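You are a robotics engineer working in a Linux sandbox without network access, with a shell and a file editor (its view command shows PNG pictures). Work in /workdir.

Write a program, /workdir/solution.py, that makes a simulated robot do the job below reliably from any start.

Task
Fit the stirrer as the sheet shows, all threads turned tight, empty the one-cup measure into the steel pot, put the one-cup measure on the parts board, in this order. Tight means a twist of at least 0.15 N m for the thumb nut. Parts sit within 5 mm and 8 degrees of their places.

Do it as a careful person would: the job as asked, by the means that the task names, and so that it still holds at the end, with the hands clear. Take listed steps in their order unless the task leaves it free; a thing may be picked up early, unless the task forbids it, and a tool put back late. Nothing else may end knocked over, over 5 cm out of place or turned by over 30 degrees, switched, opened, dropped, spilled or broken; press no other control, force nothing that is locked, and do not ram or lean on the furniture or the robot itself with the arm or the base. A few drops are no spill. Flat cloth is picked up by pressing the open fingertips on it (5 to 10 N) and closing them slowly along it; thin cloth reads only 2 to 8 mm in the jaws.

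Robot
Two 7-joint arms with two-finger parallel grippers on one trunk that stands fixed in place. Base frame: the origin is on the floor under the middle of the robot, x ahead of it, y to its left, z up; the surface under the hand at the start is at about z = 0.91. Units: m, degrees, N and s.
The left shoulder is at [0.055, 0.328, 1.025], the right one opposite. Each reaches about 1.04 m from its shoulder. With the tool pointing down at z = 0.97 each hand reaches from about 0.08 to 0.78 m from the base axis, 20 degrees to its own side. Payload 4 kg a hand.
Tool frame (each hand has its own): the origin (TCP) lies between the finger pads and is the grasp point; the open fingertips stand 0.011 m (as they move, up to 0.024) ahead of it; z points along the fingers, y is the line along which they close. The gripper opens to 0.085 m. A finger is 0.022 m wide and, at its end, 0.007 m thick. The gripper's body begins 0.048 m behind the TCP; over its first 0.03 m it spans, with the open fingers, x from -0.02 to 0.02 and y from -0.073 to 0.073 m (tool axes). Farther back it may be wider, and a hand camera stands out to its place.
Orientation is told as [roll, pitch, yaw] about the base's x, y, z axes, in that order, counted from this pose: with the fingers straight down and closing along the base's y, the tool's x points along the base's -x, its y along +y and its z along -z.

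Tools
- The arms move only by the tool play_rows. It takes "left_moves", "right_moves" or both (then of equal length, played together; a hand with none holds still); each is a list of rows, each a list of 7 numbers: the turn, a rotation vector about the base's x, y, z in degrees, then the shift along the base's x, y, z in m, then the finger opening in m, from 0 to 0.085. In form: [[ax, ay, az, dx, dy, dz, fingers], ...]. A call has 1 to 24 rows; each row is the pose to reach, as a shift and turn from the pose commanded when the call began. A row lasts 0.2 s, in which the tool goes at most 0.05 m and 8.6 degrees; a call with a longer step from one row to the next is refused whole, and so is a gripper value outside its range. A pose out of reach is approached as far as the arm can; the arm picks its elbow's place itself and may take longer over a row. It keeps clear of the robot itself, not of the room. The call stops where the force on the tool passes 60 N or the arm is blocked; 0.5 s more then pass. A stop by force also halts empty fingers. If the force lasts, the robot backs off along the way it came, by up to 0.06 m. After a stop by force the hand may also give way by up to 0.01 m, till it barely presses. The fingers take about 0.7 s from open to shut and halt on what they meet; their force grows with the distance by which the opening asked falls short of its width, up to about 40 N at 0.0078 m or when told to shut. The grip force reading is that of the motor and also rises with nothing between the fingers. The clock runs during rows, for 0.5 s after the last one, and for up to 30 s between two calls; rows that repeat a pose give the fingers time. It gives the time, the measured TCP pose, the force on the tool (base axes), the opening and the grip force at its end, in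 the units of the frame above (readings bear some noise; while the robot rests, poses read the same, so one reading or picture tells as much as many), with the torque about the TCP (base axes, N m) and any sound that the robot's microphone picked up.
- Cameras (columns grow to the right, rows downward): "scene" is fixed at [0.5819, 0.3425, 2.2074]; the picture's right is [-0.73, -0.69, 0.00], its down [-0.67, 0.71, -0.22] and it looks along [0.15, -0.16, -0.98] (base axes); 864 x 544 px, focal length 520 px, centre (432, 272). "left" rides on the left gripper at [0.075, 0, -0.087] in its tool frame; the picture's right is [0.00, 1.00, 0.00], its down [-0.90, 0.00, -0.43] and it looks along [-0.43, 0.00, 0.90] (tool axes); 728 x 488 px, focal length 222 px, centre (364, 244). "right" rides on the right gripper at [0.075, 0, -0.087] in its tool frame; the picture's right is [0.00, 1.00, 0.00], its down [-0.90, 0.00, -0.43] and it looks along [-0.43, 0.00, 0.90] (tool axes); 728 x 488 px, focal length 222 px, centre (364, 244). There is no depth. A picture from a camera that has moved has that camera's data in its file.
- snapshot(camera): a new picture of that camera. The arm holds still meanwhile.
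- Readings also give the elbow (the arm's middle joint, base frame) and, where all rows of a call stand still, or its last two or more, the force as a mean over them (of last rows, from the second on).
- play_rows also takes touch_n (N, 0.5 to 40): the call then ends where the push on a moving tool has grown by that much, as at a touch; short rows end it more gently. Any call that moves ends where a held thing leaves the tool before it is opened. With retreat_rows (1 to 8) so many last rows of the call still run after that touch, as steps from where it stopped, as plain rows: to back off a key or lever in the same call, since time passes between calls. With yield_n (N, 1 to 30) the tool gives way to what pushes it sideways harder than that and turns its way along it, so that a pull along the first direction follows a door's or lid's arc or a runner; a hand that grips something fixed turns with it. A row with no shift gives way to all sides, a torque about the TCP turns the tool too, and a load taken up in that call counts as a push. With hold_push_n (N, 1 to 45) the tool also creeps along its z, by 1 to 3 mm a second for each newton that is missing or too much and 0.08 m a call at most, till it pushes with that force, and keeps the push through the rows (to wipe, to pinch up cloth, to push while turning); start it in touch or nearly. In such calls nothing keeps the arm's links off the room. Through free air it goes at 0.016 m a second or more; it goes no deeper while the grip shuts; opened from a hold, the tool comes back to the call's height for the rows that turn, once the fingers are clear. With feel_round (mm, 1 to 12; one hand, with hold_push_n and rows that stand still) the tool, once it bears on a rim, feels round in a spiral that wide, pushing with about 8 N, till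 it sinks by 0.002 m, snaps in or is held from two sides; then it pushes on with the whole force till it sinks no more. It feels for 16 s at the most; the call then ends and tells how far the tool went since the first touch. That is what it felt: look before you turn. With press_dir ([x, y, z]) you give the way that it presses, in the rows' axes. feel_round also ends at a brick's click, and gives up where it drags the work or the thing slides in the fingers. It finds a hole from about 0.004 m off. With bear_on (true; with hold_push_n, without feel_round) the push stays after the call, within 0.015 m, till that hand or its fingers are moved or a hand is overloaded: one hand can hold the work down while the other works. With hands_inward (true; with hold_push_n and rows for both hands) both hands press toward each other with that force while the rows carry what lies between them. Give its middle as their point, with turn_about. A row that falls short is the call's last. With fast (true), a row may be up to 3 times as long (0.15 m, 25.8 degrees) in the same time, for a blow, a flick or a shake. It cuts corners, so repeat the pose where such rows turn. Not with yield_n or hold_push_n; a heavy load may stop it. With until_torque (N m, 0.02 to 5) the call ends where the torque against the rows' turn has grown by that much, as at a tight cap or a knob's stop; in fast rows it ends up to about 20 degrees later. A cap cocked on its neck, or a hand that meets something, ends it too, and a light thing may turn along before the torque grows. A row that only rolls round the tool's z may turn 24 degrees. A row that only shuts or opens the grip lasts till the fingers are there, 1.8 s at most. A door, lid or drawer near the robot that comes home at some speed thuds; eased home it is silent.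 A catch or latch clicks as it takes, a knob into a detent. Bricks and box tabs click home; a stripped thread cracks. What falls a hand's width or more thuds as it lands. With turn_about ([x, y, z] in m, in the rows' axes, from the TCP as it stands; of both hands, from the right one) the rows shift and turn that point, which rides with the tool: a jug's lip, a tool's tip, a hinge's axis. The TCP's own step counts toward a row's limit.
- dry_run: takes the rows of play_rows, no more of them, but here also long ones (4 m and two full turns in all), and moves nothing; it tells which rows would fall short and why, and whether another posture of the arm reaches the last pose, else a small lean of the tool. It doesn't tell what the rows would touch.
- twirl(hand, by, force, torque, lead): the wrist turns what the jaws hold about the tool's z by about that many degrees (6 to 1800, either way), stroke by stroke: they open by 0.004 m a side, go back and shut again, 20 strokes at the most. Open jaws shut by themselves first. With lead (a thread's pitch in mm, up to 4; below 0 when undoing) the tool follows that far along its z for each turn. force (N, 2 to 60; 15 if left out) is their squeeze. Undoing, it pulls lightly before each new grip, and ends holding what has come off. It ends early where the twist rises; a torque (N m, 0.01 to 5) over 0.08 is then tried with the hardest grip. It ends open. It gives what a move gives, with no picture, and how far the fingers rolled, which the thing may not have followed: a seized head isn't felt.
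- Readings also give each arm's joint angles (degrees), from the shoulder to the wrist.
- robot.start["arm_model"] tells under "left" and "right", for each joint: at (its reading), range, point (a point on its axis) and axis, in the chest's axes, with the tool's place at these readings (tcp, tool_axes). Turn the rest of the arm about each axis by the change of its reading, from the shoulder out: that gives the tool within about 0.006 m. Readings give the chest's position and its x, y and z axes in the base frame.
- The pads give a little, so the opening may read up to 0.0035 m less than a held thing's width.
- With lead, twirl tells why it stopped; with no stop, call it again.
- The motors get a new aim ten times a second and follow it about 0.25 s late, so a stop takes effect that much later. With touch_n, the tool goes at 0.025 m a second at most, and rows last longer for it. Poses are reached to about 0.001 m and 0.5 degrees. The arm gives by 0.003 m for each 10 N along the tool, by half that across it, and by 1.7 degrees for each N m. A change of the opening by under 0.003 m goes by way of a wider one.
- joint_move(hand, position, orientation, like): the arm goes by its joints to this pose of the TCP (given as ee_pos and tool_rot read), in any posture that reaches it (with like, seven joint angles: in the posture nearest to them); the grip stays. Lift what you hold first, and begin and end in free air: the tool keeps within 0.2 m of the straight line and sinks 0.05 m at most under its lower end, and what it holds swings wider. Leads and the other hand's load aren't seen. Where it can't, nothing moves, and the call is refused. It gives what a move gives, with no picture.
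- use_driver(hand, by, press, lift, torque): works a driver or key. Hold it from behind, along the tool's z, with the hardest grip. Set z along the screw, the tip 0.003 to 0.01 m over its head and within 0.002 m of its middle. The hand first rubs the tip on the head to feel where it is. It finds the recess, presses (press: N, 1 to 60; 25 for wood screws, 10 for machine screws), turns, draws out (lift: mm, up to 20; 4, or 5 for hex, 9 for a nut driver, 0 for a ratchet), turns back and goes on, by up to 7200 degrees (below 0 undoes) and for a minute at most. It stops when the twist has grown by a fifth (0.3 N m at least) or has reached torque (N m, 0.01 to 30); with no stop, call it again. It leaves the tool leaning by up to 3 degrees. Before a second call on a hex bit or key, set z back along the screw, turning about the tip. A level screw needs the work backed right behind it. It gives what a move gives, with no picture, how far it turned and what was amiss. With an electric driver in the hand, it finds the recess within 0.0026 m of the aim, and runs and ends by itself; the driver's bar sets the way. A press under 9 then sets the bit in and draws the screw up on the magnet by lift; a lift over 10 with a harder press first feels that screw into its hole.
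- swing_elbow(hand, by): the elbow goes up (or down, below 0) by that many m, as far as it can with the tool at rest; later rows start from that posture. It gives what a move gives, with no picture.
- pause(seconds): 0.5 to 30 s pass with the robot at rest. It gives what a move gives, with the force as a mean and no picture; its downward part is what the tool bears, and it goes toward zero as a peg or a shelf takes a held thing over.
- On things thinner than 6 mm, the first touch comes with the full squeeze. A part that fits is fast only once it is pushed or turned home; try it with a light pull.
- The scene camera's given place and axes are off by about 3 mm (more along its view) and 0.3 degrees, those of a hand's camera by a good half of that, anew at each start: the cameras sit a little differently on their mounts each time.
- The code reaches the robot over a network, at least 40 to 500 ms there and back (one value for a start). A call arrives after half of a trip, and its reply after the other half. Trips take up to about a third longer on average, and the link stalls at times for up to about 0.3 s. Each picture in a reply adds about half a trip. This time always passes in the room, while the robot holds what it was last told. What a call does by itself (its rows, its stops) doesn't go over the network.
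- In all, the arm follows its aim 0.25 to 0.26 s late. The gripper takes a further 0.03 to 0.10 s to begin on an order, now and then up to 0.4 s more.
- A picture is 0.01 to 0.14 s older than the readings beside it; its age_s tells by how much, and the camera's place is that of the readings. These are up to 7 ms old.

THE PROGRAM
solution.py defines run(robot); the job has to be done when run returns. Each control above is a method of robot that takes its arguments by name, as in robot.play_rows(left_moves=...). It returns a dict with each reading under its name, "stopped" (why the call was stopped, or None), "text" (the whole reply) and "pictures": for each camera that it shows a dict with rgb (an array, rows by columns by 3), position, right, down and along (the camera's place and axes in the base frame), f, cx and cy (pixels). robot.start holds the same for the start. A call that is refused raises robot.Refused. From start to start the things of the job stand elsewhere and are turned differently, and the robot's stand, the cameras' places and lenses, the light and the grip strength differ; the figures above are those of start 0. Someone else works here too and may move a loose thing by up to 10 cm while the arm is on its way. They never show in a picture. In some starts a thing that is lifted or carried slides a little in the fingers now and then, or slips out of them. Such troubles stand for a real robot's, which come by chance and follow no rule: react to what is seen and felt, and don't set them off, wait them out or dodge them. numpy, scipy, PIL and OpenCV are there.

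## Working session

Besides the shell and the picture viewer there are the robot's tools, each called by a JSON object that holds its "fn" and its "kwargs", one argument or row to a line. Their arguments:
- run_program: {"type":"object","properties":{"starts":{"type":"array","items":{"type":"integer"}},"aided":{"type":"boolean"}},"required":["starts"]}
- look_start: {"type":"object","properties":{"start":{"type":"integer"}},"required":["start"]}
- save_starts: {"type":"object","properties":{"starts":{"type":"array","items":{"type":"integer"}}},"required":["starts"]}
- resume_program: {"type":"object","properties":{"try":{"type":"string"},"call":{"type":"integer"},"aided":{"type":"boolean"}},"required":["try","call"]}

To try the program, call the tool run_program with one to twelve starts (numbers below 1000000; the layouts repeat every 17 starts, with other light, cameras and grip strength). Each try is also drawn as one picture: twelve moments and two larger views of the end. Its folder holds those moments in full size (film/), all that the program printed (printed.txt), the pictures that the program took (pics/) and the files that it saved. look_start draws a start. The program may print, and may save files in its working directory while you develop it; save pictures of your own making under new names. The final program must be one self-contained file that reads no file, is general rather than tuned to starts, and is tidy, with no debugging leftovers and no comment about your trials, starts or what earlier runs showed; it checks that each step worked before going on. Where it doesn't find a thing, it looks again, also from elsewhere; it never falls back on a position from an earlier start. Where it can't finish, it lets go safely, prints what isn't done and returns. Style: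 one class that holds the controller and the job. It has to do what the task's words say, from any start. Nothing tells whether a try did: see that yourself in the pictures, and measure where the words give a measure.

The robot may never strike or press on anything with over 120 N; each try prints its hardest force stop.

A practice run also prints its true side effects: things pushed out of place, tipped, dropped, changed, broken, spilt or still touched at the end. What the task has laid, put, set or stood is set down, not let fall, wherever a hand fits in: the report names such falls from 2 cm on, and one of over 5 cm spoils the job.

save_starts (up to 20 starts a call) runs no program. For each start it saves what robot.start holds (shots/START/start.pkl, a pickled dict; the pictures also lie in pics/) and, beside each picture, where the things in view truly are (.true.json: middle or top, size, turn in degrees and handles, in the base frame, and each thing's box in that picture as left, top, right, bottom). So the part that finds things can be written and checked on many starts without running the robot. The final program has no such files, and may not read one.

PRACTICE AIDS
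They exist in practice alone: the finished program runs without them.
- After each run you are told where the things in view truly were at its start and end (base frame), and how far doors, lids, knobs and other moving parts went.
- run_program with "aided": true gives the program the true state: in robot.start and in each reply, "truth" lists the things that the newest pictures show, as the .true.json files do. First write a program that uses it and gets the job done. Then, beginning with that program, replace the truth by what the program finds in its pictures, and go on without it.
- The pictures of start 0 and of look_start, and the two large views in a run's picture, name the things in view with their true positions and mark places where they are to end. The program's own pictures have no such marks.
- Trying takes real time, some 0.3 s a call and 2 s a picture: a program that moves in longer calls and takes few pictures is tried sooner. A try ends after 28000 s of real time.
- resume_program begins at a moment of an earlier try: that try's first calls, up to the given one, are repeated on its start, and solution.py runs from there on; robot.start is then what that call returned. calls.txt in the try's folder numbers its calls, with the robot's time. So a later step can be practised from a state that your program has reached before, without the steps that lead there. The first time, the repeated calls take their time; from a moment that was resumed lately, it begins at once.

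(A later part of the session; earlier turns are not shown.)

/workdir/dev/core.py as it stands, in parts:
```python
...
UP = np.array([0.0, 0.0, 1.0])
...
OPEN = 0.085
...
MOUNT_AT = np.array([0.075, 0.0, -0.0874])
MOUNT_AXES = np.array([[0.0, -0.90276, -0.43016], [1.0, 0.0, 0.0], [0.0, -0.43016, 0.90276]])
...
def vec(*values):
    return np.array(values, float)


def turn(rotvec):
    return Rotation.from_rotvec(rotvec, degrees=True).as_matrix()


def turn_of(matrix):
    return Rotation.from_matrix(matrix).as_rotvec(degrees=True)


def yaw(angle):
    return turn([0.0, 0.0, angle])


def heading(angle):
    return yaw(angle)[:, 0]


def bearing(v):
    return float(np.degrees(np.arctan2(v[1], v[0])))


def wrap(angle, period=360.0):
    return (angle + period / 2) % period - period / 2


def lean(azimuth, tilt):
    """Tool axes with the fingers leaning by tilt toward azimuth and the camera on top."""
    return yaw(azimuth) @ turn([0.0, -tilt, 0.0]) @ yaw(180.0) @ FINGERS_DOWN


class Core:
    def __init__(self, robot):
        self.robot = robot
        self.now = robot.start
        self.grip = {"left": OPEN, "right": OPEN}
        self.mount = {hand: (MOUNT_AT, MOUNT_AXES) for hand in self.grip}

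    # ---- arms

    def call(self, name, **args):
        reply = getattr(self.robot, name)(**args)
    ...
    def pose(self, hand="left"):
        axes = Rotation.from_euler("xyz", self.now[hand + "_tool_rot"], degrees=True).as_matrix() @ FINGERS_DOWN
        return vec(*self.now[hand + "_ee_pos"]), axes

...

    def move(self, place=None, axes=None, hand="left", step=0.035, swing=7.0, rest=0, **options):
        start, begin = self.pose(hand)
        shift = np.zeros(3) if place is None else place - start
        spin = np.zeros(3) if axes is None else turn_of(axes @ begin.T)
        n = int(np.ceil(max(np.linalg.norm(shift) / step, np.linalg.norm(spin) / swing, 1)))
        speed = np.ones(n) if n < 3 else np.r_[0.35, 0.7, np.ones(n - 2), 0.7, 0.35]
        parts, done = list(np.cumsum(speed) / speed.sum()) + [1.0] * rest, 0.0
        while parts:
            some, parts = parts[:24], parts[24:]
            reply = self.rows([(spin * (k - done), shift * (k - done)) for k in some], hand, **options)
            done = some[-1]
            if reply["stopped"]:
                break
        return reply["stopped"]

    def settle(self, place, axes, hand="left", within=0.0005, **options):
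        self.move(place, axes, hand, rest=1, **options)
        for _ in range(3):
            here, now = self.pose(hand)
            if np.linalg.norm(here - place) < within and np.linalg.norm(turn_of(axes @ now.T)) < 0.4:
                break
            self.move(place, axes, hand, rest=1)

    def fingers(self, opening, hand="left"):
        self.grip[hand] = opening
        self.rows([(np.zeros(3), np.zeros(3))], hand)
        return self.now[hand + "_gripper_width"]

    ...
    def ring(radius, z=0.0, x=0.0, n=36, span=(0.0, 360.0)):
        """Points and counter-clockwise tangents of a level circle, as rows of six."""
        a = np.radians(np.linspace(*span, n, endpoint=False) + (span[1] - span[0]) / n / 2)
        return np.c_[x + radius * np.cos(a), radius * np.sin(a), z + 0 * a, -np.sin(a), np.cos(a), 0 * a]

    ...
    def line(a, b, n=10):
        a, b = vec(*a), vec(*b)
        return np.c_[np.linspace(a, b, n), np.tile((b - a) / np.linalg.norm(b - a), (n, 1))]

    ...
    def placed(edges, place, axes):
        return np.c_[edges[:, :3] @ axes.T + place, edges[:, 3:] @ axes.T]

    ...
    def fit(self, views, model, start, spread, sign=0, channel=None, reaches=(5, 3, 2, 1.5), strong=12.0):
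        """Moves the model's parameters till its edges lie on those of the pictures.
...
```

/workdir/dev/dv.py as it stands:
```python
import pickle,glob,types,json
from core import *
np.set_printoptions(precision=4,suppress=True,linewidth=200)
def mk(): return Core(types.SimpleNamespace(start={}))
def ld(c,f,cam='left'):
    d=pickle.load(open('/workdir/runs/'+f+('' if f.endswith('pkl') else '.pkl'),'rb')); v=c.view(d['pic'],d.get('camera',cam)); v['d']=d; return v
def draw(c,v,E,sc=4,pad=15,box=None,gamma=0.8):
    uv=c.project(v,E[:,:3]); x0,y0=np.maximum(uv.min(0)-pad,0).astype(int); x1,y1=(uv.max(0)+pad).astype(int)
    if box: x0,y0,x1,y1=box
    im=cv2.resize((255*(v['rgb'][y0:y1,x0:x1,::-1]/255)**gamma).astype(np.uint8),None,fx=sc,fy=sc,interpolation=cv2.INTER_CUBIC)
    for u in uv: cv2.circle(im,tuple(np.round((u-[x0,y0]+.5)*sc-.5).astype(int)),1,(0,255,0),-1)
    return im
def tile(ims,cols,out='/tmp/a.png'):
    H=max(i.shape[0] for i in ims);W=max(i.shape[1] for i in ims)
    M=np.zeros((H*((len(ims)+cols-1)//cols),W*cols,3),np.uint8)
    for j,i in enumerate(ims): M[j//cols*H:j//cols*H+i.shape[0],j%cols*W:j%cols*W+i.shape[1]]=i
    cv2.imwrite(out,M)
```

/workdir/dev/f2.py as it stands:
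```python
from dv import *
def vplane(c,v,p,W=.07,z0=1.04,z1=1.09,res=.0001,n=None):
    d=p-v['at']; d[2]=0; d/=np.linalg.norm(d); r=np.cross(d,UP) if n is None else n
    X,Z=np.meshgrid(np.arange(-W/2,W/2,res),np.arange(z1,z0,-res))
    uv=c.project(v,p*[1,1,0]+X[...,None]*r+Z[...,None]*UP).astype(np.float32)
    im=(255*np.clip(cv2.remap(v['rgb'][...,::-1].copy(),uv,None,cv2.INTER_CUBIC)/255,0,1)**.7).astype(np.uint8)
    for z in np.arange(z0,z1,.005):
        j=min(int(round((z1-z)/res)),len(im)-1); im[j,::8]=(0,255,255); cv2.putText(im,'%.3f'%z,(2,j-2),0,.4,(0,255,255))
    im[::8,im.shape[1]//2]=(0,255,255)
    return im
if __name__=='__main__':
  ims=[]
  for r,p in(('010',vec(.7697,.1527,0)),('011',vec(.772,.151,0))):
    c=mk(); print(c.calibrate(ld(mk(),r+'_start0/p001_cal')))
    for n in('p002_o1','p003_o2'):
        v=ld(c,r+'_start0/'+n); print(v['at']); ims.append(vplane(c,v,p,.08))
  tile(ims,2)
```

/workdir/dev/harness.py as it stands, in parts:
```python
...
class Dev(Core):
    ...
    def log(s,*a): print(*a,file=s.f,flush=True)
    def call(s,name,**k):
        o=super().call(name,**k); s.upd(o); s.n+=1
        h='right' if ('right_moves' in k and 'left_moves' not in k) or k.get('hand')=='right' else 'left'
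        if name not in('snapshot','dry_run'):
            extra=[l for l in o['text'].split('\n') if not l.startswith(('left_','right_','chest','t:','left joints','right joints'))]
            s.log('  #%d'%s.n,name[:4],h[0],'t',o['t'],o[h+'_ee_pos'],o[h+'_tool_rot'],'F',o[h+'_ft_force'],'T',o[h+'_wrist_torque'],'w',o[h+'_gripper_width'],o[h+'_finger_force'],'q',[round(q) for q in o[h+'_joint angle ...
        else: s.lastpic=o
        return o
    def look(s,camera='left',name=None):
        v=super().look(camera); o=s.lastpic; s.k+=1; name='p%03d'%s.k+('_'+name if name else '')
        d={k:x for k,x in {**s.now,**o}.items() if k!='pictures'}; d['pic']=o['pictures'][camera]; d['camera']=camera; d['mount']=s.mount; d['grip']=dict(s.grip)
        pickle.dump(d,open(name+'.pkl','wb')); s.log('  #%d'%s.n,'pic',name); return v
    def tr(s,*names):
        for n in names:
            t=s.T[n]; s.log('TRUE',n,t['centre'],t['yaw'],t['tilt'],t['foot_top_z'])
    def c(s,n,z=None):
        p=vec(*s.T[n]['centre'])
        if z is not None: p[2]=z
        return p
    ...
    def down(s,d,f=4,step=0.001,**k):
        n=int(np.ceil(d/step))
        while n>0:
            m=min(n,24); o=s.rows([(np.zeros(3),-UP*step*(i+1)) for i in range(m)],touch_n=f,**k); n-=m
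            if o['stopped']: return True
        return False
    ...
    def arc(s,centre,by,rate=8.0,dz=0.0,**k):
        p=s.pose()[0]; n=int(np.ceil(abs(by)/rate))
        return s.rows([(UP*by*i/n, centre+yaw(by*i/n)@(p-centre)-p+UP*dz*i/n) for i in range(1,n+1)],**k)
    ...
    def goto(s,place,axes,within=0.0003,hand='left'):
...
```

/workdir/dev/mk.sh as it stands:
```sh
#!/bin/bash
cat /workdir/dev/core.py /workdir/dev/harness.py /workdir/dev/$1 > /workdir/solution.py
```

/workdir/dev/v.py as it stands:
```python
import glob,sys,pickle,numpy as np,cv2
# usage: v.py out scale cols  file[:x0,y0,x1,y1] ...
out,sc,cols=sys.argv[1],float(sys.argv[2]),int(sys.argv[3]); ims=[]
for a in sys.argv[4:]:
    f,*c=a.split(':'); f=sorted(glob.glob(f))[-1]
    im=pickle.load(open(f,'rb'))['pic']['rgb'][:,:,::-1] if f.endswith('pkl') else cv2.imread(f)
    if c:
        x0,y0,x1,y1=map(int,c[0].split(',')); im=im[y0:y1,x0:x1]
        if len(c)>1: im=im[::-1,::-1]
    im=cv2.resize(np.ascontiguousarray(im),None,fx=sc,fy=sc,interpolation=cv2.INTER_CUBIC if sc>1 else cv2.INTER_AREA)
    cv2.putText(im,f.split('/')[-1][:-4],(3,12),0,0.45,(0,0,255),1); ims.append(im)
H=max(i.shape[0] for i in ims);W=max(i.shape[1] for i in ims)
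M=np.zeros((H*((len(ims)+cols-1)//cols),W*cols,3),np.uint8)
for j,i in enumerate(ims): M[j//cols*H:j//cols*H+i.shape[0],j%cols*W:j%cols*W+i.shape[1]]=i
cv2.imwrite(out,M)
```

View /tmp/a.png

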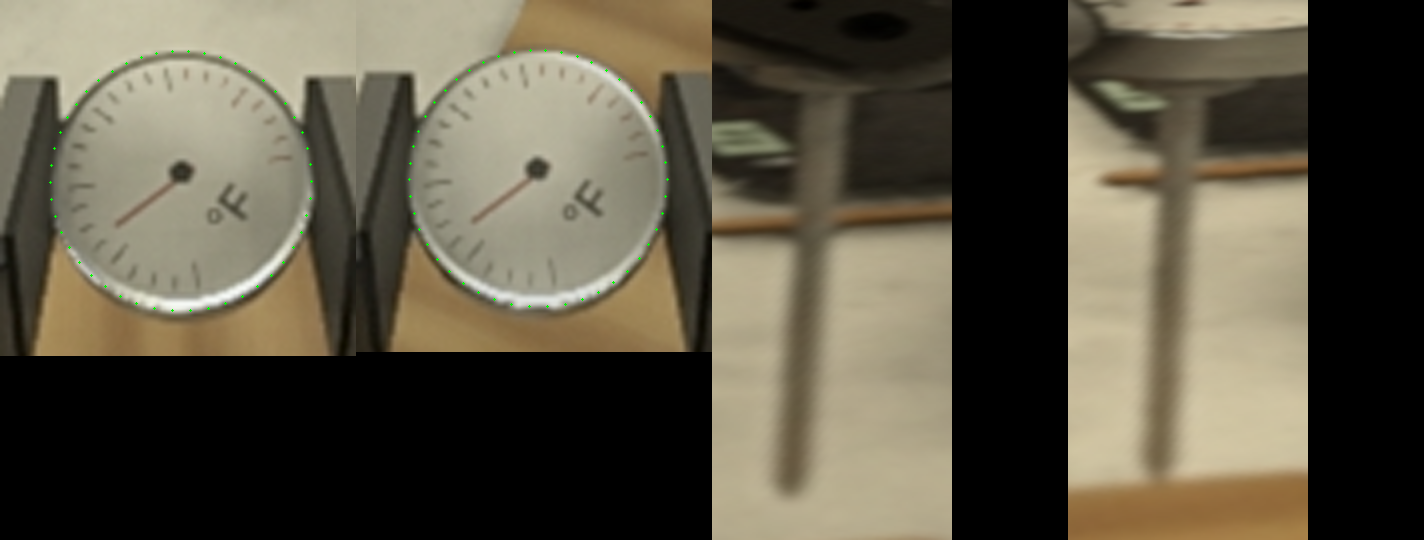

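```bash
cd /workdir; cat > dev/e18.py <<'E'
def run(robot):
    s=Dev(robot); s.mount['left']=(MOUNT_AT+[.0004,-.0002,-.0025],turn([-.02,0,.06])@MOUNT_AXES)
    R0=lean(0,50); hub=vec(.0082,0,-.0074); tip=hub+vec(-.0042,-.0005,-.122)
    ax=(hub-tip)/np.linalg.norm(hub-tip); fix=turn(np.degrees(np.cross(ax,UP)))
    P=R0.T@tip
    hole=vec(.7727,.1521,0)+.0781*heading(25.56)
    R=yaw(-20)@fix@R0
    s.move(vec(.6,0,1.26),R); s.move(hole+1.10*UP-R@P,R); v=s.look(name='i0'); s.tr('milk thermometer','stirrer bridge')
    def model(x,view):
        w=.0169
        E=np.r_[s.line([.03,-w,0],[.105,-w,0],12),s.line([.105,w,0],[.03,w,0],12),s.line([-.105,-w,0],[-.03,-w,0],12),s.line([-.03,w,0],[-.105,w,0],12),s.ring(.0027,0,.08,12)]
        return s.placed(E,vec(x[0],x[1],1.056),yaw(x[2]))
    x,sh=s.fit([v],model,[.771,.151,25.5],[.002,.002,3],0,s.grey,strong=15); s.log('bridge',x,sh, vec(x[0],x[1],0)+.08*heading(x[2]),hole)
    s.goto(hole+1.062*UP-R@P,R,.0004); s.look(name='i1'); s.tr('milk thermometer','stirrer bridge')
    if not s.down(.02,2):
        s.look(name='i2'); s.tr('milk thermometer','stirrer bridge')
        s.down(.11,3,.005); s.look(name='i3'); s.tr('milk thermometer','stirrer bridge')
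        s.fingers(.055); s.move(s.pose()[0]+.06*UP); s.fingers(OPEN)
    s.look(name='i4'); s.tr('milk thermometer','stirrer bridge')
    s.log(s.T.keys())
    n=[k for k in s.T if 'cup' in k][0]; s.tr(n); y=s.T[n]['yaw']; c=s.c(n,0)-.0435*heading(y)
    s.move(vec(.7,.2,1.22)); s.move(c+1.15*UP,lean(0,40)); s.look(name='c0'); s.move(c+1.0*UP,lean(0,40)); s.look(name='c1'); s.move(c+1.0*UP-.08*heading(0),lean(0,50)); s.look(name='c2')
E
dev/mk.sh e18.py; tail -3 runs/020_start0/calls.txt
```

```text
268 568.2 s snapshot
269 568.9 s snapshot
270 572.9 s play_rows
```

{"fn": "resume_program", "kwargs": {
  "try": "020_start0",
  "call": 270,
  "aided": true
}}

```text
start 0: the program ran to its end; ended at 617 s after 27 calls; force stops 0; side effects: none; picture: runs/021_start0/film.png
truly, at the start (base frame, m): stirring paddle middle [0.516, -0.01, 0.992], turned -48.0 degrees; stirrer bridge middle [0.576, -0.21, 0.934], turned -93.0 degrees; crank arm middle [0.458, -0.146, 0.94], turned -85.0 degrees; milk thermometer middle [0.474, -0.3, 0.98], turned -93.0 degrees; thumb nut middle [0.471, -0.228, 0.926], turned -93.0 degrees; one-cup measure middle [0.479, 0.244, 0.936], turned 26.0 degrees; steel pot middle [0.811, 0.066, 1.0], turned -64.0 degrees; parts board top [0.51, -0.135, 0.918], turned -93.0 degrees; parts board middle [0.51, -0.135, 0.939], turned -93.0 degrees; kitchen scale tare button middle [0.674, 0.38, 0.929], slid to -0.0 (shut 0.0, open 0.002); cooker oven dial middle [0.39, 0.63, 0.833], turned to 0.0 degrees (shut 0.0, open 260.0); glass measuring jug middle [0.757, -0.323, 0.968], turned -78.0 degrees; top left drawer unit drawer middle [0.622, 0.222, 0.779], slid to 0.0 (shut 0.0, open 0.475); kitchen scale middle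 [0.76, 0.435, 0.919], turned -90.0 degrees
truly, at the end (base frame, m): stirrer bridge middle [0.772, 0.151, 1.046], turned 25.0 degrees; crank arm middle [0.784, 0.132, 1.085], turned -58.0 degrees; milk thermometer middle [0.845, 0.185, 1.014], turned -57.0 degrees; thumb nut middle [0.772, 0.152, 1.079], turned -39.0 degrees; one-cup measure middle [0.479, 0.244, 0.936], turned 26.0 degrees; steel pot middle [0.812, 0.065, 1.0], turned -64.0 degrees; parts board top [0.51, -0.135, 0.918], turned -93.0 degrees; top left drawer unit drawer middle [0.622, 0.222, 0.779], slid to 0.0 (shut 0.0, open 0.475); kitchen scale tare button middle [0.674, 0.38, 0.929], slid to -0.0 (shut 0.0, open 0.002); orange bottle cap middle [0.793, -0.727, 1.085], turned 178.0 degrees; parts board middle [0.51, -0.135, 0.939], turned -93.0 degrees; black pot trivet middle [0.77, 0.15, 0.919], turned -90.0 degrees; short wooden spoon middle [0.76, 0.312, 0.918], turned 0.0 degrees; small milk bottle middle [0.793, -0.727, 1.0], turned 178.0 degrees; orange bottle cap middle [0.84, -0.666, 1.085], turned -128.0 degrees; kitchen scale middle [0.76, 0.435, 0.919], turned -90.0 degrees
truly, parts that move: kitchen scale tare button slides from 0 (shut) to 2 (open) mm: -0 at the start, -0 to -0 on the way, -0 at the end; cooker oven dial turns from 0 (shut) to 260 (open) degrees: 0 at the start, 0 to 0 on the way, 0 at the end; top left drawer unit drawer slides from 0 (shut) to 475 (open) mm: 0 at the start, 0 to 0 on the way, 0 at the end; dial turns from 0 (shut) to 355 (open) degrees: 0 at the start, 0 to 0 on the way, 0 at the end; second left drawer unit drawer slides from 0 (shut) to 475 (open) mm: 0 at the start, 0 to 0 on the way, 0 at the end
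```

```bash
cd /workdir; cat runs/021_start0/log.txt | cut -c1-220; python3 dev/v.py /tmp/a.png 1 3 runs/021_start0/p*_i0.pkl:130,120,600,420 runs/021_start0/p*_i3.pkl:130,120,600,420 runs/021_start0/p*_i4.pkl:130,120,600,420 runs/021_start0/p*_c0.pkl:130,120,600,420 runs/021_start0/p*_c1.pkl:130,120,600,420 runs/021_start0/p*_c2.pkl:130,120,600,420
```

```text
  #1 play l t 575.6 [0.599, 0.0013, 1.2602] [-0.3, 51.8, 159.9] F [-0.8, 0.0, -0.2] T [-0.01, 0.0, 0.01] w 0.0381 39.6 q [24, 12, -19, 76, 29, 46, -32]
  #2 play l t 578.8 [0.8351, 0.1876, 1.2287] [0.1, 52.1, 160.0] F [0.2, 0.8, 0.5] T [0.01, -0.02, 0.03] w 0.0381 39.2 q [-4, 37, -26, 46, 9, 48, 8]
  #3 pic p001_i0
TRUE milk thermometer [0.843, 0.184, 1.158] -57.0 0 [1.096, 1.22]
TRUE stirrer bridge [0.772, 0.152, 1.046] 25.0 0 [1.036, 1.056]
bridge [ 0.7709  0.1513 25.5508] 0.55 [0.843  0.1858 0.    ] [0.8432 0.1858 0.    ]
  #4 play l t 581.1 [0.8358, 0.1889, 1.1905] [-0.7, 52.1, 159.4] F [-0.4, 0.2, -0.1] T [0.01, 0.01, -0.02] w 0.0381 39.7 q [-5, 36, -25, 54, 9, 40, 8]
   err [-0.3851  0.2969  0.7746] [-0.1258  0.1273 -0.0569]
  #6 play l t 583.2 [0.8359, 0.1887, 1.1904] [-0.7, 52.1, 159.4] F [0.1, 0.6, -0.2] T [-0.01, 0.01, -0.01] w 0.0381 39.7 q [-5, 36, -25, 54, 9, 40, 8]
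   err [-0.3843  0.3018  0.7745] [-0.1245  0.1273 -0.0506]
  #8 play l t 585.3 [0.836, 0.1885, 1.1926] [0.0, 51.9, 160.0] F [0.2, -0.1, 0.2] T [0.01, 0.02, -0.02] w 0.0381 39.5 q [-5, 36, -26, 53, 9, 41, 8]
   err [-0.6737  0.2535 -0.4338] [ 0.2099 -0.2347 -0.0718]
  #10 play l t 587.4 [0.835, 0.1891, 1.192] [-0.7, 52.1, 159.4] F [0.4, 0.2, -0.2] T [0.02, 0.0, -0.04] w 0.0381 39.6 q [-5, 36, -25, 54, 9, 41, 8]
   err [ 0.1833 -0.3344 -0.6295] [-0.1364  0.1416 -0.0845]
  #12 pic p002_i1
TRUE milk thermometer [0.844, 0.187, 1.121] -57.0 0 [1.059, 1.183]
TRUE stirrer bridge [0.772, 0.152, 1.046] 25.0 0 [1.036, 1.056]
  #13 play l t 593.8 [0.8343, 0.189, 1.1715] [-0.7, 52.1, 159.4] F [0.0, 0.6, -0.3] T [-0.04, 0.01, 0.01] w 0.0381 38.9 q [-6, 36, -26, 58, 10, 37, 7]
  #14 pic p003_i2
TRUE milk thermometer [0.843, 0.186, 1.101] -57.0 0 [1.039, 1.164]
TRUE stirrer bridge [0.772, 0.152, 1.046] 25.0 0 [1.036, 1.056]
  #15 play l t 599.5 [0.836, 0.1881, 1.0841] [-0.7, 52.1, 159.4] F [0.4, 0.1, 0.8] T [0.02, -0.02, 0.0] w 0.0381 39.5 q [-7, 39, -25, 70, 11, 23, 7] stopped in row 20 TOUCH
  #16 pic p004_i3
TRUE milk thermometer [0.845, 0.185, 1.014] -57.0 0 [0.952, 1.076]
TRUE stirrer bridge [0.772, 0.151, 1.046] 25.0 0 [1.036, 1.056]
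  #17 play l t 601.6 [0.837, 0.1889, 1.0842] [-0.7, 52.1, 159.4] F [0.0, 1.0, 0.6] T [-0.02, -0.01, -0.05] w 0.0551 0.0 q [-7, 39, -25, 70, 11, 23, 7]
  #18 play l t 603.0 [0.8371, 0.1885, 1.1446] [-0.8, 52.0, 159.4] F [0.6, 0.2, -0.3] T [0.02, 0.03, 0.03] w 0.0551 0.1 q [-6, 37, -26, 62, 10, 33, 7]
  #19 play l t 604.5 [0.8368, 0.1884, 1.1449] [-0.7, 52.1, 159.4] F [0.9, -0.6, -0.1] T [0.01, 0.06, 0.0] w 0.0851 0.1 q [-6, 37, -26, 62, 10, 33, 7]
  #20 pic p005_i4
TRUE milk thermometer [0.845, 0.185, 1.014] -57.0 0 [0.952, 1.076]
TRUE stirrer bridge [0.772, 0.151, 1.046] 25.0 0 [1.036, 1.056]
dict_keys(['stirring paddle', 'stirrer bridge', 'crank arm', 'milk thermometer', 'thumb nut', 'one-cup measure', 'steel pot', 'parts board_top', 'parts board', 'milk bottle cap', 'glass milk bottle', 'orange bottle cap',
TRUE one-cup measure [0.479, 0.244, 0.936] 26.0 0 [0.91, 0.962]
  #21 play l t 607.6 [0.7002, 0.1992, 1.2192] [-0.7, 52.1, 159.4] F [-0.1, -0.2, 0.5] T [-0.01, -0.02, 0.02] w 0.0851 0.1 q [-16, 16, -32, 80, 2, 34, 9]
  #22 play l t 610.6 [0.4375, 0.2255, 1.1507] [-0.1, 40.0, 179.5] F [0.2, 0.2, 0.2] T [0.02, -0.01, 0.01] w 0.0851 0.1 q [-16, -17, -31, 112, 2, 44, -17]
  #23 pic p006_c0
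  #24 play l t 613.7 [0.4408, 0.2255, 0.9997] [-0.1, 39.9, 180.0] F [-0.6, -0.6, 0.6] T [0.02, 0.01, -0.02] w 0.0851 0.0 q [-50, -8, -69, 133, 28, 14, -48]
  #25 pic p007_c1
  #26 play l t 616.2 [0.3823, 0.2233, 0.9993] [0.4, 46.8, -179.4] F [1.0, 0.8, -0.1] T [0.03, -0.02, -0.03] w 0.0851 0.0 q [-31, -22, -54, 145, 28, 6, -56] left hand out of reach, approached as far as the arm can: row 4 
  #27 pic p008_c2
```

View /tmp/a.png

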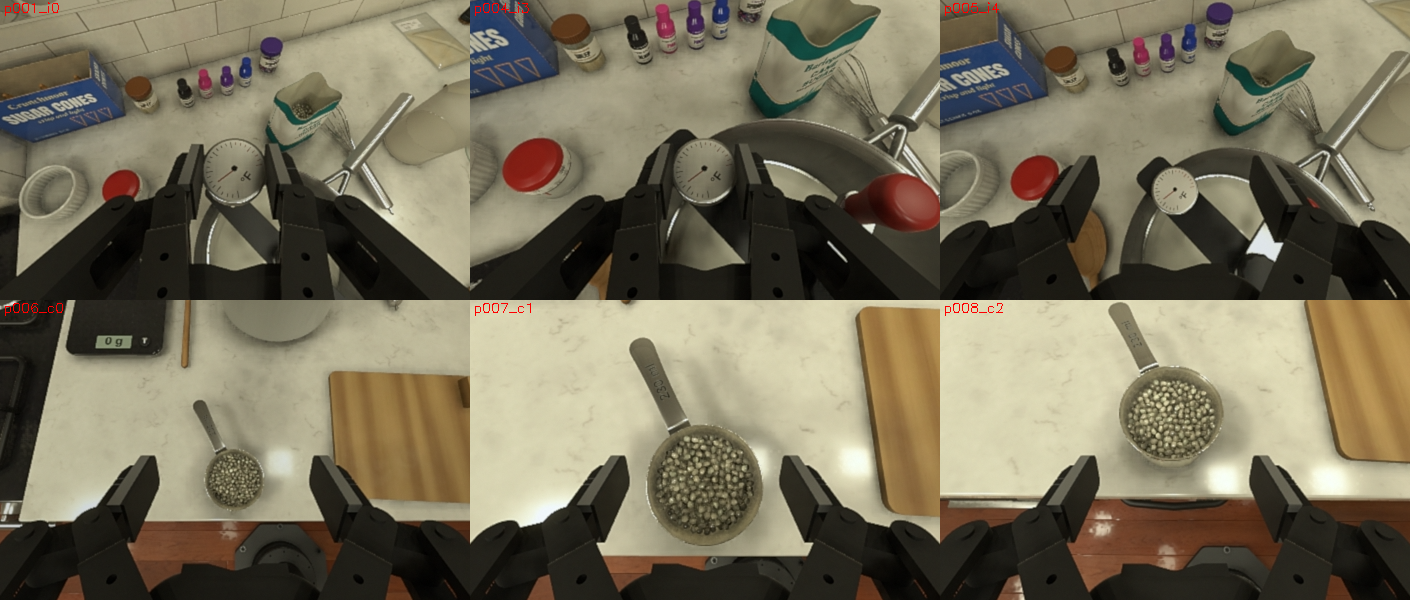

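```bash
cd /workdir; tail -5 runs/021_start0/calls.txt; cat > dev/f5.py <<'E'
from dv import *
from f2 import vplane
c=mk()
c.mount['left']=(MOUNT_AT+[.0004,-.0002,-.0025],turn([-.02,0,.06])@MOUNT_AXES)
V=[ld(c,'021_start0/'+n) for n in('p006_c0','p007_c1','p008_c2')]
def m(x,view):
    X,Y,a,z,r,w0,w1,zh,L=x
    E=np.r_[c.ring(r,z,0,40,(25,335)),c.line([.05,-w0,zh],[.11,-w1,zh],12),c.line([.11,w1,zh],[.05,w0,zh],12),c.ring(w1,zh,L-w1,6,(-70,70))]
    return c.placed(E,vec(X,Y,0),yaw(a))
x,sh=c.fit(V,m,[.44,.225,26,.962,.039,.008,.0095,.96,.126],[.003,.003,3,.003,.002,.002,.002,.003,.004],0,c.grey,strong=15,reaches=(6,4,3,2,1.5)); print(x,sh)
tile([draw(c,v,m(x,v),3,12) for v in V[1:]],2)
import json,glob
for i in range(17):
    T={t['name']:t for t in json.load(open(glob.glob('/workdir/shots/%d/pics/*scene.true.json'%i)[0])) if 'centre' in t}
    cu=T['one-cup measure']; p=T['steel pot']; b=T['parts board']
    print(i,(vec(*cu['centre'])-.0435*heading(cu['yaw']))[:2].round(3),cu['yaw'],(vec(*p['centre'])-.096*heading(-64))[:2].round(3),b['centre'][:2],b['yaw'])
E
cd dev; python3 f5.py
```

```text
293 611.1 s snapshot
294 613.7 s play_rows
295 614.1 s snapshot
296 616.2 s play_rows
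297 616.7 s snapshot
[ 0.4402  0.2249 26.0117  0.9636  0.0388  0.0074  0.0093  0.9592  0.1261] 0.7714285714285715Traceback (most recent call last):
  File "/workdir/dev/f5.py", line 15, in <module>
    cu=T['one-cup measure']; p=T['steel pot']; b=T['parts board']
       ~^^^^^^^^^^^^^^^^^^^
KeyError: 'one-cup measure'
```

View /tmp/a.png

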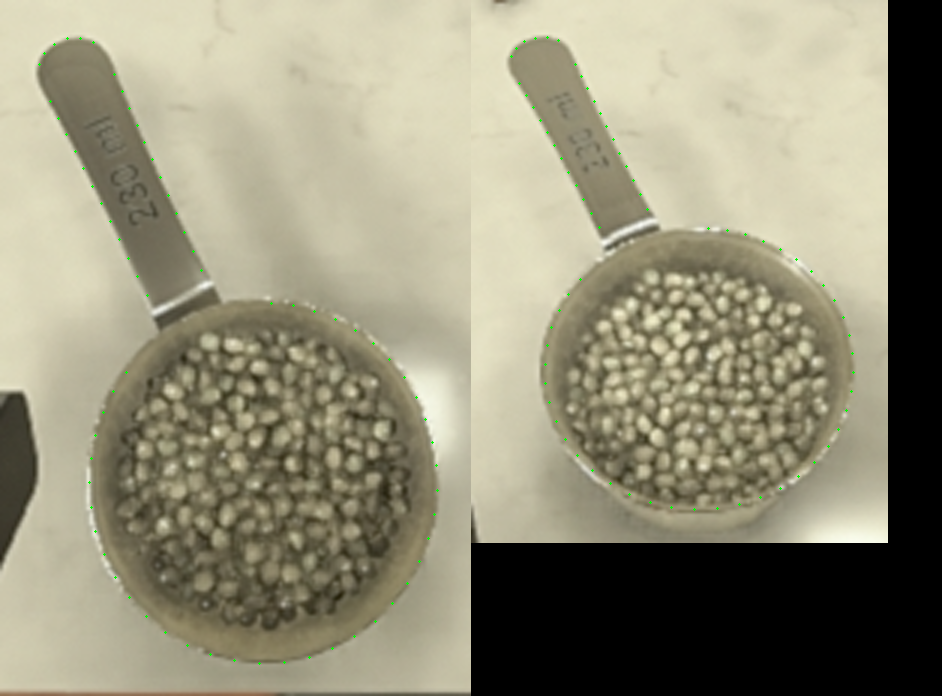

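```bash
cd /workdir; cat > /tmp/l.py <<'E'
import sys; sys.path.insert(0,'/workdir/dev')
from dv import *
for i in range(17):
    T={t['name']:t for f in glob.glob('/workdir/shots/%d/pics/*.true.json'%i) for t in json.load(open(f)) if 'centre' in t}
    cu=T.get('one-cup measure'); p=T['steel pot']; b=T['parts board']
    print(i,cu and ((vec(*cu['centre'])-.0435*heading(cu['yaw']))[:2].round(3),cu['yaw']),(vec(*p['centre'])-.096*heading(-64))[:2].round(3),b['centre'][:2],b['yaw'])
E
python3 /tmp/l.py
cat > dev/e19.py <<'E'
def run(robot):
    s=Dev(robot); s.mount['left']=(MOUNT_AT+[.0004,-.0002,-.0025],turn([-.02,0,.06])@MOUNT_AXES)
    def st(n,cam='left'):
        v=s.look(cam,name=n); s.tr('one-cup measure'); return v
    def path(poses,**k):
        p,R=s.pose()
        return s.call('play_rows',left_moves=[[*map(float,turn_of(A@R.T)),*map(float,q-p),float(s.grip['left'])] for q,A in poses],**k)
    c=vec(.4402,.2249,0); y=26; pot=vec(.771,.151,0)
    g=c+.08*heading(y); R=lean(y,0); s.grip['left']=.045
    s.move(g+1.03*UP,R); s.move(g+.966*UP,R,rest=1); s.fingers(0.0); st('t0')
    s.arc(c,94,5); st('t1'); s.fingers(.045); s.move(s.pose()[0]+.07*UP)
    y=s.T['one-cup measure']['yaw']; c=s.c('one-cup measure',0)-.0435*heading(y)
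    R=lean(y+180,55); g=c+.068*heading(y)+.962*UP
    s.move(g+.06*UP,R); st('g0'); s.move(g,R,rest=1); s.fingers(0.0); v=st('g1')
    P=v['tool'].T@(c+.962*UP-v['tcp']); A=v['tool'].T@yaw(y)
    s.move(s.pose()[0]+.02*UP,step=.006); st('l0'); s.call('pause',seconds=1)
    s.move(s.pose()[0]+.17*UP,step=.02); st('l1')
    lip=pot+.075*heading(116)
    def key(u):
        tilt=np.interp(u,[0,90,160],[55,72,85]); R=lean(35,tilt)@yaw(u); n=R@A[:,2]
        low=-UP+n*n[2]+.15*heading(-55)*(u<60)*(1-u/60); low-=n*(n@low); low/=np.linalg.norm(low)
        z=np.interp(u,[0,50,75,160],[1.125,1.09,1.07,1.07])
        return lip+z*UP-.039*low-R@P,R
    p,R=key(0); s.move(p+.02*UP,R,step=.02,swing=5); s.move(p,R); st('p0')
    s.move(vec(.56,-.12,1.2),lean(45,60),'right')
    for a,b in((0,45),(45,75),(75,100),(100,130),(130,160)):
        path([key(u) for u in np.linspace(a,b,int((b-a)/2.5)+1)[1:]]); st('p%d'%b); s.look('right','r%d'%b)
    s.move(vec(.42,-.64,1.18),lean(-15,45),'right')
    path([key(u) for u in np.linspace(160,0,24)]); st('e')
E
dev/mk.sh e19.py
```

```text
Traceback (most recent call last):
  File "/tmp/l.py", line 5, in <module>
    cu=T.get('one-cup measure'); p=T['steel pot']; b=T['parts board']
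                                   ~^^^^^^^^^^^^^
KeyError: 'steel pot'
```

{"fn": "resume_program", "kwargs": {
  "try": "021_start0",
  "call": 295,
  "aided": true
}}

```text
start 0: the program crashed; ended at 656 s after 25 calls; force stops 0; side effects: none; picture: runs/022_start0/film.png
truly, at the start (base frame, m): stirring paddle middle [0.516, -0.01, 0.992], turned -48.0 degrees; stirrer bridge middle [0.576, -0.21, 0.934], turned -93.0 degrees; crank arm middle [0.458, -0.146, 0.94], turned -85.0 degrees; milk thermometer middle [0.474, -0.3, 0.98], turned -93.0 degrees; thumb nut middle [0.471, -0.228, 0.926], turned -93.0 degrees; one-cup measure middle [0.479, 0.244, 0.936], turned 26.0 degrees; steel pot middle [0.811, 0.066, 1.0], turned -64.0 degrees; parts board top [0.51, -0.135, 0.918], turned -93.0 degrees; parts board middle [0.51, -0.135, 0.939], turned -93.0 degrees; kitchen scale tare button middle [0.674, 0.38, 0.929], slid to -0.0 (shut 0.0, open 0.002); cooker oven dial middle [0.39, 0.63, 0.833], turned to 0.0 degrees (shut 0.0, open 260.0); glass measuring jug middle [0.757, -0.323, 0.968], turned -78.0 degrees; top left drawer unit drawer middle [0.622, 0.222, 0.779], slid to 0.0 (shut 0.0, open 0.475); kitchen scale middle [0.76, 0.435, 0.919], turned -90.0 degrees
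truly, at the end (base frame, m): stirring paddle middle [0.772, 0.152, 1.007], turned -47.0 degrees; stirrer bridge middle [0.771, 0.151, 1.046], turned 25.0 degrees; crank arm middle [0.784, 0.132, 1.085], turned -58.0 degrees; milk thermometer middle [0.845, 0.185, 1.014], turned -57.0 degrees; thumb nut middle [0.772, 0.152, 1.079], turned -39.0 degrees; one-cup measure middle [0.417, 0.266, 0.936], turned 119.0 degrees; steel pot middle [0.812, 0.065, 1.0], turned -64.0 degrees; parts board top [0.51, -0.135, 0.918], turned -93.0 degrees; parts board middle [0.51, -0.135, 0.939], turned -93.0 degrees; kitchen scale tare button middle [0.674, 0.38, 0.929], slid to -0.0 (shut 0.0, open 0.002); milk bottle cap middle [0.849, -0.198, 1.158], turned -90.0 degrees; top left drawer unit drawer middle [0.622, 0.222, 0.779], slid to 0.0 (shut 0.0, open 0.475); glass milk bottle middle [0.849, -0.198, 1.036], turned -90.0 degrees; glass measuring jug middle [0.757, -0.323, 0.968], turned -78.0 degrees; cooker oven dial middle [0.39, 0.63, 0.833], turned to 0.0 degrees (shut 0.0, open 260.0); short wooden spoon middle [0.76, 0.312, 0.918], turned 0.0 degrees
truly, parts that move: kitchen scale tare button slides from 0 (shut) to 2 (open) mm: -0 at the start, -0 to -0 on the way, -0 at the end; cooker oven dial turns from 0 (shut) to 260 (open) degrees: 0 at the start, 0 to 0 on the way, 0 at the end; top left drawer unit drawer slides from 0 (shut) to 475 (open) mm: 0 at the start, 0 to 0 on the way, 0 at the end; dial turns from 0 (shut) to 355 (open) degrees: 0 at the start, 0 to 0 on the way, 0 at the end; second left drawer unit drawer slides from 0 (shut) to 475 (open) mm: 0 at the start, 0 to 0 on the way, 0 at the end
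Traceback (most recent call last):
  File "solution.py", line 290, in run
    path([key(u) for u in np.linspace(a,b,int((b-a)/2.5)+1)[1:]]); st('p%d'%b); s.look('right','r%d'%b)
    ~~~~^^^^^^^^^^^^^^^^^^^^^^^^^^^^^^^^^^^^^^^^^^^^^^^^^^^^^^^^^
  File "solution.py", line 270, in path
    return s.call('play_rows',left_moves=[[*map(float,turn_of(A@R.T)),*map(float,q-p),float(s.grip['left'])] for q,A in poses],**k)
           ~~~~~~^^^^^^^^^^^^^^^^^^^^^^^^^^^^^^^^^^^^^^^^^^^^^^^^^^^^^^^^^^^^^^^^^^^^^^^^^^^^^^^^^^^^^^^^^^^^^^^^^^^^^^^^^^^^^^^^^^
  File "solution.py", line 221, in call
    o=super().call(name,**k); s.upd(o); s.n+=1
  File "solution.py", line 65, in call
    reply = getattr(self.robot, name)(**args)
Refused: row 1 steps farther than a row can; nothing moved
```

```bash
cd /workdir; cat runs/022_start0/log.txt | cut -c1-240; python3 dev/v.py /tmp/a.png 0.8 3 runs/022_start0/p*_{t1,g0,g1,l0,l1,p0}.pkl:130,120,600,440
```

```text
  #1 play l t 617.1 [0.5122, 0.2577, 1.028] [-0.3, -0.1, -153.9] F [0.0, 0.3, 0.9] T [0.02, 0.0, -0.01] w 0.0454 0.1 q [-27, 34, -63, 82, 31, 83, -62]
  #2 play l t 618.6 [0.5125, 0.2587, 0.9661] [0.0, 0.2, -153.9] F [-0.4, -0.5, 0.0] T [-0.01, -0.04, 0.0] w 0.0454 0.3 q [-27, 38, -62, 90, 34, 73, -65]
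  #3 play l t 620.7 [0.5126, 0.2587, 0.9661] [0.0, 0.3, -154.0] F [0.8, -0.4, 0.0] T [0.01, -0.02, -0.02] w 0.0187 39.9 q [-27, 38, -62, 90, 34, 73, -65]
  #4 pic p001_t0
TRUE one-cup measure [0.479, 0.243, 0.936] 25.0 0 [0.91, 0.962]
  #5 play l t 626.2 [0.3995, 0.2969, 0.9668] [0.2, 0.2, -59.8] F [0.7, 0.1, -0.4] T [0.1, 0.01, 0.04] w 0.0187 40.0 q [-30, 14, -43, 110, 12, 60, -138]
  #6 pic p002_t1
TRUE one-cup measure [0.417, 0.266, 0.936] 120.0 0 [0.91, 0.963]
  #7 play l t 628.5 [0.3995, 0.2973, 0.9669] [0.1, 0.1, -59.9] F [-0.7, 0.4, -0.4] T [-0.01, 0.05, -0.02] w 0.045 0.0 q [-30, 14, -43, 110, 11, 60, -138]
  #8 play l t 629.9 [0.3995, 0.2974, 1.0364] [0.2, 0.1, -59.9] F [0.1, 0.5, -0.2] T [-0.05, 0.01, -0.04] w 0.0445 0.1 q [-32, 9, -43, 101, 7, 72, -133]
  #9 play l t 635.5 [0.4026, 0.2896, 1.0241] [-24.8, 47.3, 66.8] F [0.0, 0.6, -0.1] T [-0.04, 0.0, 0.01] w 0.0445 0.0 q [20, 41, 84, 116, -59, 118, -175] left hand out of reach, approached as far as the arm can: row 23 (row 23: joint 6, 7 a
  #10 play l t 636.6 [0.4024, 0.2901, 1.0225] [-24.5, 47.7, 68.0] F [0.2, -0.9, 0.1] T [0.01, 0.01, 0.02] w 0.0445 0.0 q [20, 41, 84, 116, -59, 118, -176] left hand out of reach, approached as far as the arm can: row 1 (row 1: joint 6, 7 at
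  #11 pic p003_g0
TRUE one-cup measure [0.417, 0.266, 0.936] 119.0 0 [0.91, 0.962]
  #12 play l t 638.8 [0.4012, 0.2911, 1.0182] [-24.2, 48.2, 69.7] F [1.0, 0.6, -0.3] T [0.0, 0.04, -0.02] w 0.0445 0.0 q [19, 41, 84, 118, -59, 117, -175] left hand out of reach, approached as far as the arm can: row 2 (row 2: joint 6, 7 at
  #13 play l t 640.3 [0.4012, 0.2911, 1.0184] [-24.2, 48.2, 69.7] F [0.3, -0.4, -0.5] T [0.0, 0.01, -0.02] w 0.0001 29.1 q [19, 41, 84, 117, -59, 117, -175]
  #14 pic p004_g1
TRUE one-cup measure [0.417, 0.266, 0.936] 119.0 0 [0.91, 0.962]
  #15 play l t 642.4 [0.4008, 0.2908, 1.0197] [-24.2, 48.2, 69.7] F [-0.7, 0.0, 0.9] T [-0.03, 0.0, -0.03] w 0.0001 29.3 q [19, 41, 85, 117, -59, 117, -175] left hand out of reach, approached as far as the arm can: row 2 (row 2: joint 6, 7 
  #16 pic p005_l0
TRUE one-cup measure [0.417, 0.266, 0.936] 119.0 0 [0.91, 0.962]
  #17 paus l t 645.1 [0.4008, 0.2908, 1.0196] [-24.2, 48.2, 69.7] F [-0.7, -0.6, 0.3] T [-0.01, -0.07, -0.02] w 0.0001 28.9 q [19, 41, 84, 117, -59, 117, -175]
  #18 play l t 646.3 [0.4, 0.29, 1.0215] [-24.2, 48.1, 69.7] F [0.2, -0.7, -0.6] T [0.01, -0.02, -0.01] w 0.0001 29.1 q [20, 41, 85, 117, -59, 117, -176] left hand out of reach, approached as far as the arm can: row 1 (row 1: joint 6, 7 at 
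  #19 pic p006_l1
TRUE one-cup measure [0.417, 0.266, 0.936] 119.0 0 [0.91, 0.962]
  #20 play l t 648.2 [0.4005, 0.2907, 1.0214] [-24.9, 48.4, 69.7] F [0.6, 0.1, 0.3] T [0.01, 0.03, 0.02] w 0.0001 29.4 q [19, 41, 85, 118, -59, 117, -175] left hand out of reach, approached as far as the arm can: row 1 (row 1: joint 6, 7 at
  #21 play l t 649.3 [0.401, 0.2897, 1.0214] [-24.9, 48.4, 70.2] F [0.9, -0.3, 0.5] T [0.05, -0.02, -0.02] w 0.0001 29.6 q [20, 40, 85, 118, -59, 117, -176] left hand out of reach, approached as far as the arm can: row 1 (row 1: joint 6, 7 
  #22 play l t 650.5 [0.4023, 0.2901, 1.0215] [-25.5, 48.6, 70.5] F [-0.7, -0.3, 0.1] T [-0.02, -0.04, 0.0] w 0.0001 29.4 q [19, 40, 85, 119, -60, 117, -176] left hand out of reach, approached as far as the arm can: row 1 (row 1: joint 6, 7
  #23 pic p007_p0
TRUE one-cup measure [0.417, 0.266, 0.936] 119.0 0 [0.91, 0.962]
  #24 play r t 655.8 [0.5603, -0.1207, 1.2011] [-0.1, 60.1, -135.2] F [-0.5, 0.1, 0.8] T [-0.01, -0.01, 0.04] w 0.0853 0.1 q [29, 1, 26, 106, -64, 41, 81]
```

View /tmp/a.png

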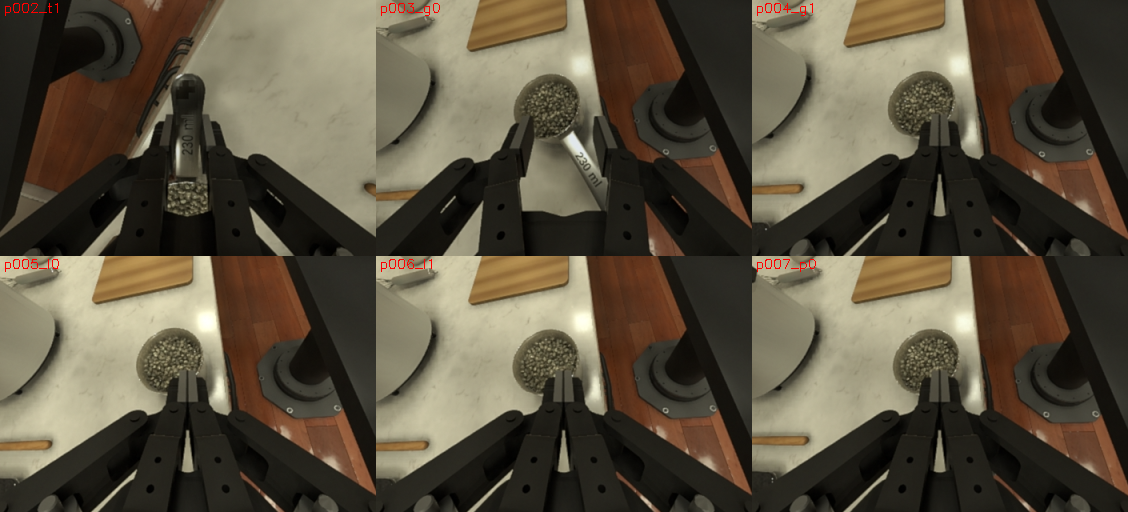

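```bash
cd /workdir; python3 - <<'E'
s=open('dev/core.py').read()
a=s.index("    def move(self"); b=s.index("    def settle(")
s=s[:a]+'''    def follow(self, poses, hand="left", **options):
        """Plays poses (place, axes, and an opening if it changes), one a row; tells why it stopped, if it did."""
        place, axes = self.pose(hand)
        for first in range(0, len(poses), 24):
            rows = []
            for pose in poses[first:first + 24]:
                self.grip[hand] = pose[2] if len(pose) > 2 else self.grip[hand]
                rows.append([*map(float, turn_of(pose[1] @ axes.T)), *map(float, pose[0] - place), float(self.grip[hand])])
            stopped = self.call("play_rows", **{hand + "_moves": rows}, **options)["stopped"]
            if stopped:
                return stopped
            place, axes = pose[:2]

    def move(self, place=None, axes=None, hand="left", step=0.035, swing=7.0, rest=0, **options):
        start, begin = self.pose(hand)
        shift = np.zeros(3) if place is None else place - start
        axes = begin if axes is None else axes
        around = azimuth_of(axes) - azimuth_of(begin)
        spin = turn_of(yaw(-around) @ axes @ begin.T)
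        n = int(np.ceil(max(np.linalg.norm(shift) / step, np.linalg.norm(spin + around * UP) / swing, 1)))
        speed = np.ones(n) if n < 3 else np.r_[0.35, 0.7, np.ones(n - 2), 0.7, 0.35]
        parts = list(np.cumsum(speed) / speed.sum()) + [1.0] * rest
        return self.follow([(start + k * shift, yaw(k * around) @ turn(k * spin) @ begin) for k in parts], hand, **options)

'''+s[b:]
s=s.replace('''

class Core:''','''

def azimuth_of(axes):
    return wrap(bearing(axes[:, 1]) + 90.0)


class Core:''')
open('dev/core.py','w').write(s)
s=open('dev/e19.py').read()
a=s.index("    g=c+.08*"); b=s.index("    y=s.T['one-cup")
s=s[:a]+"    s.grip['left']=.045; s.look()\n"+s[b:]
s=s.replace("path([","s.follow([")
open('dev/e19.py','w').write(s)
E
cd dev; python3 -c "
from core import *
print(azimuth_of(lean(30,40)),azimuth_of(lean(-100,0)))"; cd ..; dev/mk.sh e19.py; sed -i "s/p=T\['steel pot'\]; b=T\['parts board'\]/p=T.get('steel pot',{'centre':[0,0,0]}); b=T.get('parts board',{'centre':[0,0,0],'yaw':0})/" /tmp/l.py; python3 /tmp/l.py
```

```text
30.0 -100.0
0 None [-0.042  0.086] [0, 0] 0
1 None [-0.042  0.086] [0, 0] 0
2 None [-0.042  0.086] [0, 0] 0
3 None [-0.042  0.086] [0, 0] 0
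4 None [-0.042  0.086] [0, 0] 0
5 None [-0.042  0.086] [0, 0] 0
6 None [-0.042  0.086] [0, 0] 0
7 None [-0.042  0.086] [0, 0] 0
8 None [-0.042  0.086] [0, 0] 0
9 None [-0.042  0.086] [0, 0] 0
10 None [-0.042  0.086] [0, 0] 0
11 None [-0.042  0.086] [0, 0] 0
12 None [-0.042  0.086] [0, 0] 0
13 None [-0.042  0.086] [0, 0] 0
14 None [-0.042  0.086] [0, 0] 0
15 None [-0.042  0.086] [0, 0] 0
16 None [-0.042  0.086] [0, 0] 0
```

{"fn": "resume_program", "kwargs": {
  "try": "022_start0",
  "call": 303,
  "aided": true
}}

```text
start 0: the program ran to its end; ended at 701 s after 34 calls; force stops 0; side effects: one cup is still touched; picture: runs/023_start0/film.png
truly, at the start (base frame, m): stirring paddle middle [0.516, -0.01, 0.992], turned -48.0 degrees; stirrer bridge middle [0.576, -0.21, 0.934], turned -93.0 degrees; crank arm middle [0.458, -0.146, 0.94], turned -85.0 degrees; milk thermometer middle [0.474, -0.3, 0.98], turned -93.0 degrees; thumb nut middle [0.471, -0.228, 0.926], turned -93.0 degrees; one-cup measure middle [0.479, 0.244, 0.936], turned 26.0 degrees; steel pot middle [0.811, 0.066, 1.0], turned -64.0 degrees; parts board top [0.51, -0.135, 0.918], turned -93.0 degrees; parts board middle [0.51, -0.135, 0.939], turned -93.0 degrees; kitchen scale tare button middle [0.674, 0.38, 0.929], slid to -0.0 (shut 0.0, open 0.002); cooker oven dial middle [0.39, 0.63, 0.833], turned to 0.0 degrees (shut 0.0, open 260.0); glass measuring jug middle [0.757, -0.323, 0.968], turned -78.0 degrees; top left drawer unit drawer middle [0.622, 0.222, 0.779], slid to 0.0 (shut 0.0, open 0.475); kitchen scale middle [0.76, 0.435, 0.919], turned -90.0 degrees
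truly, at the end (base frame, m): stirring paddle middle [0.772, 0.152, 1.007], turned -47.0 degrees; stirrer bridge middle [0.771, 0.151, 1.046], turned 25.0 degrees; crank arm middle [0.784, 0.132, 1.085], turned -58.0 degrees; milk thermometer middle [0.845, 0.185, 1.014], turned -57.0 degrees; thumb nut middle [0.772, 0.152, 1.079], turned -39.0 degrees; one-cup measure middle [0.679, 0.225, 1.097], turned -145.0 degrees; steel pot middle [0.812, 0.065, 1.0], turned -64.0 degrees; parts board top [0.51, -0.135, 0.918], turned -93.0 degrees; kitchen scale tare button middle [0.674, 0.38, 0.929], slid to -0.0 (shut 0.0, open 0.002); short wooden spoon middle [0.76, 0.312, 0.918], turned 0.0 degrees; kitchen scale middle [0.76, 0.435, 0.919], turned -90.0 degrees; dial middle [0.945, 0.35, 0.958], turned to 0.0 degrees (shut 0.0, open 355.0); kitchen timer middle [0.945, 0.35, 0.927], turned -90.0 degrees; open sugar bag middle [0.955, 0.02, 0.979], turned -82.0 degrees; orange bottle cap middle [0.793, -0.727, 1.085], turned 178.0 degrees; short whisk middle [0.87, -0.072, 0.937], turned 2.0 degrees
truly, parts that move: kitchen scale tare button slides from 0 (shut) to 2 (open) mm: -0 at the start, -0 to -0 on the way, -0 at the end; cooker oven dial turns from 0 (shut) to 260 (open) degrees: 0 at the start, 0 to 0 on the way, 0 at the end; top left drawer unit drawer slides from 0 (shut) to 475 (open) mm: 0 at the start, 0 to 0 on the way, 0 at the end; dial turns from 0 (shut) to 355 (open) degrees: 0 at the start, 0 to 0 on the way, 0 at the end
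```

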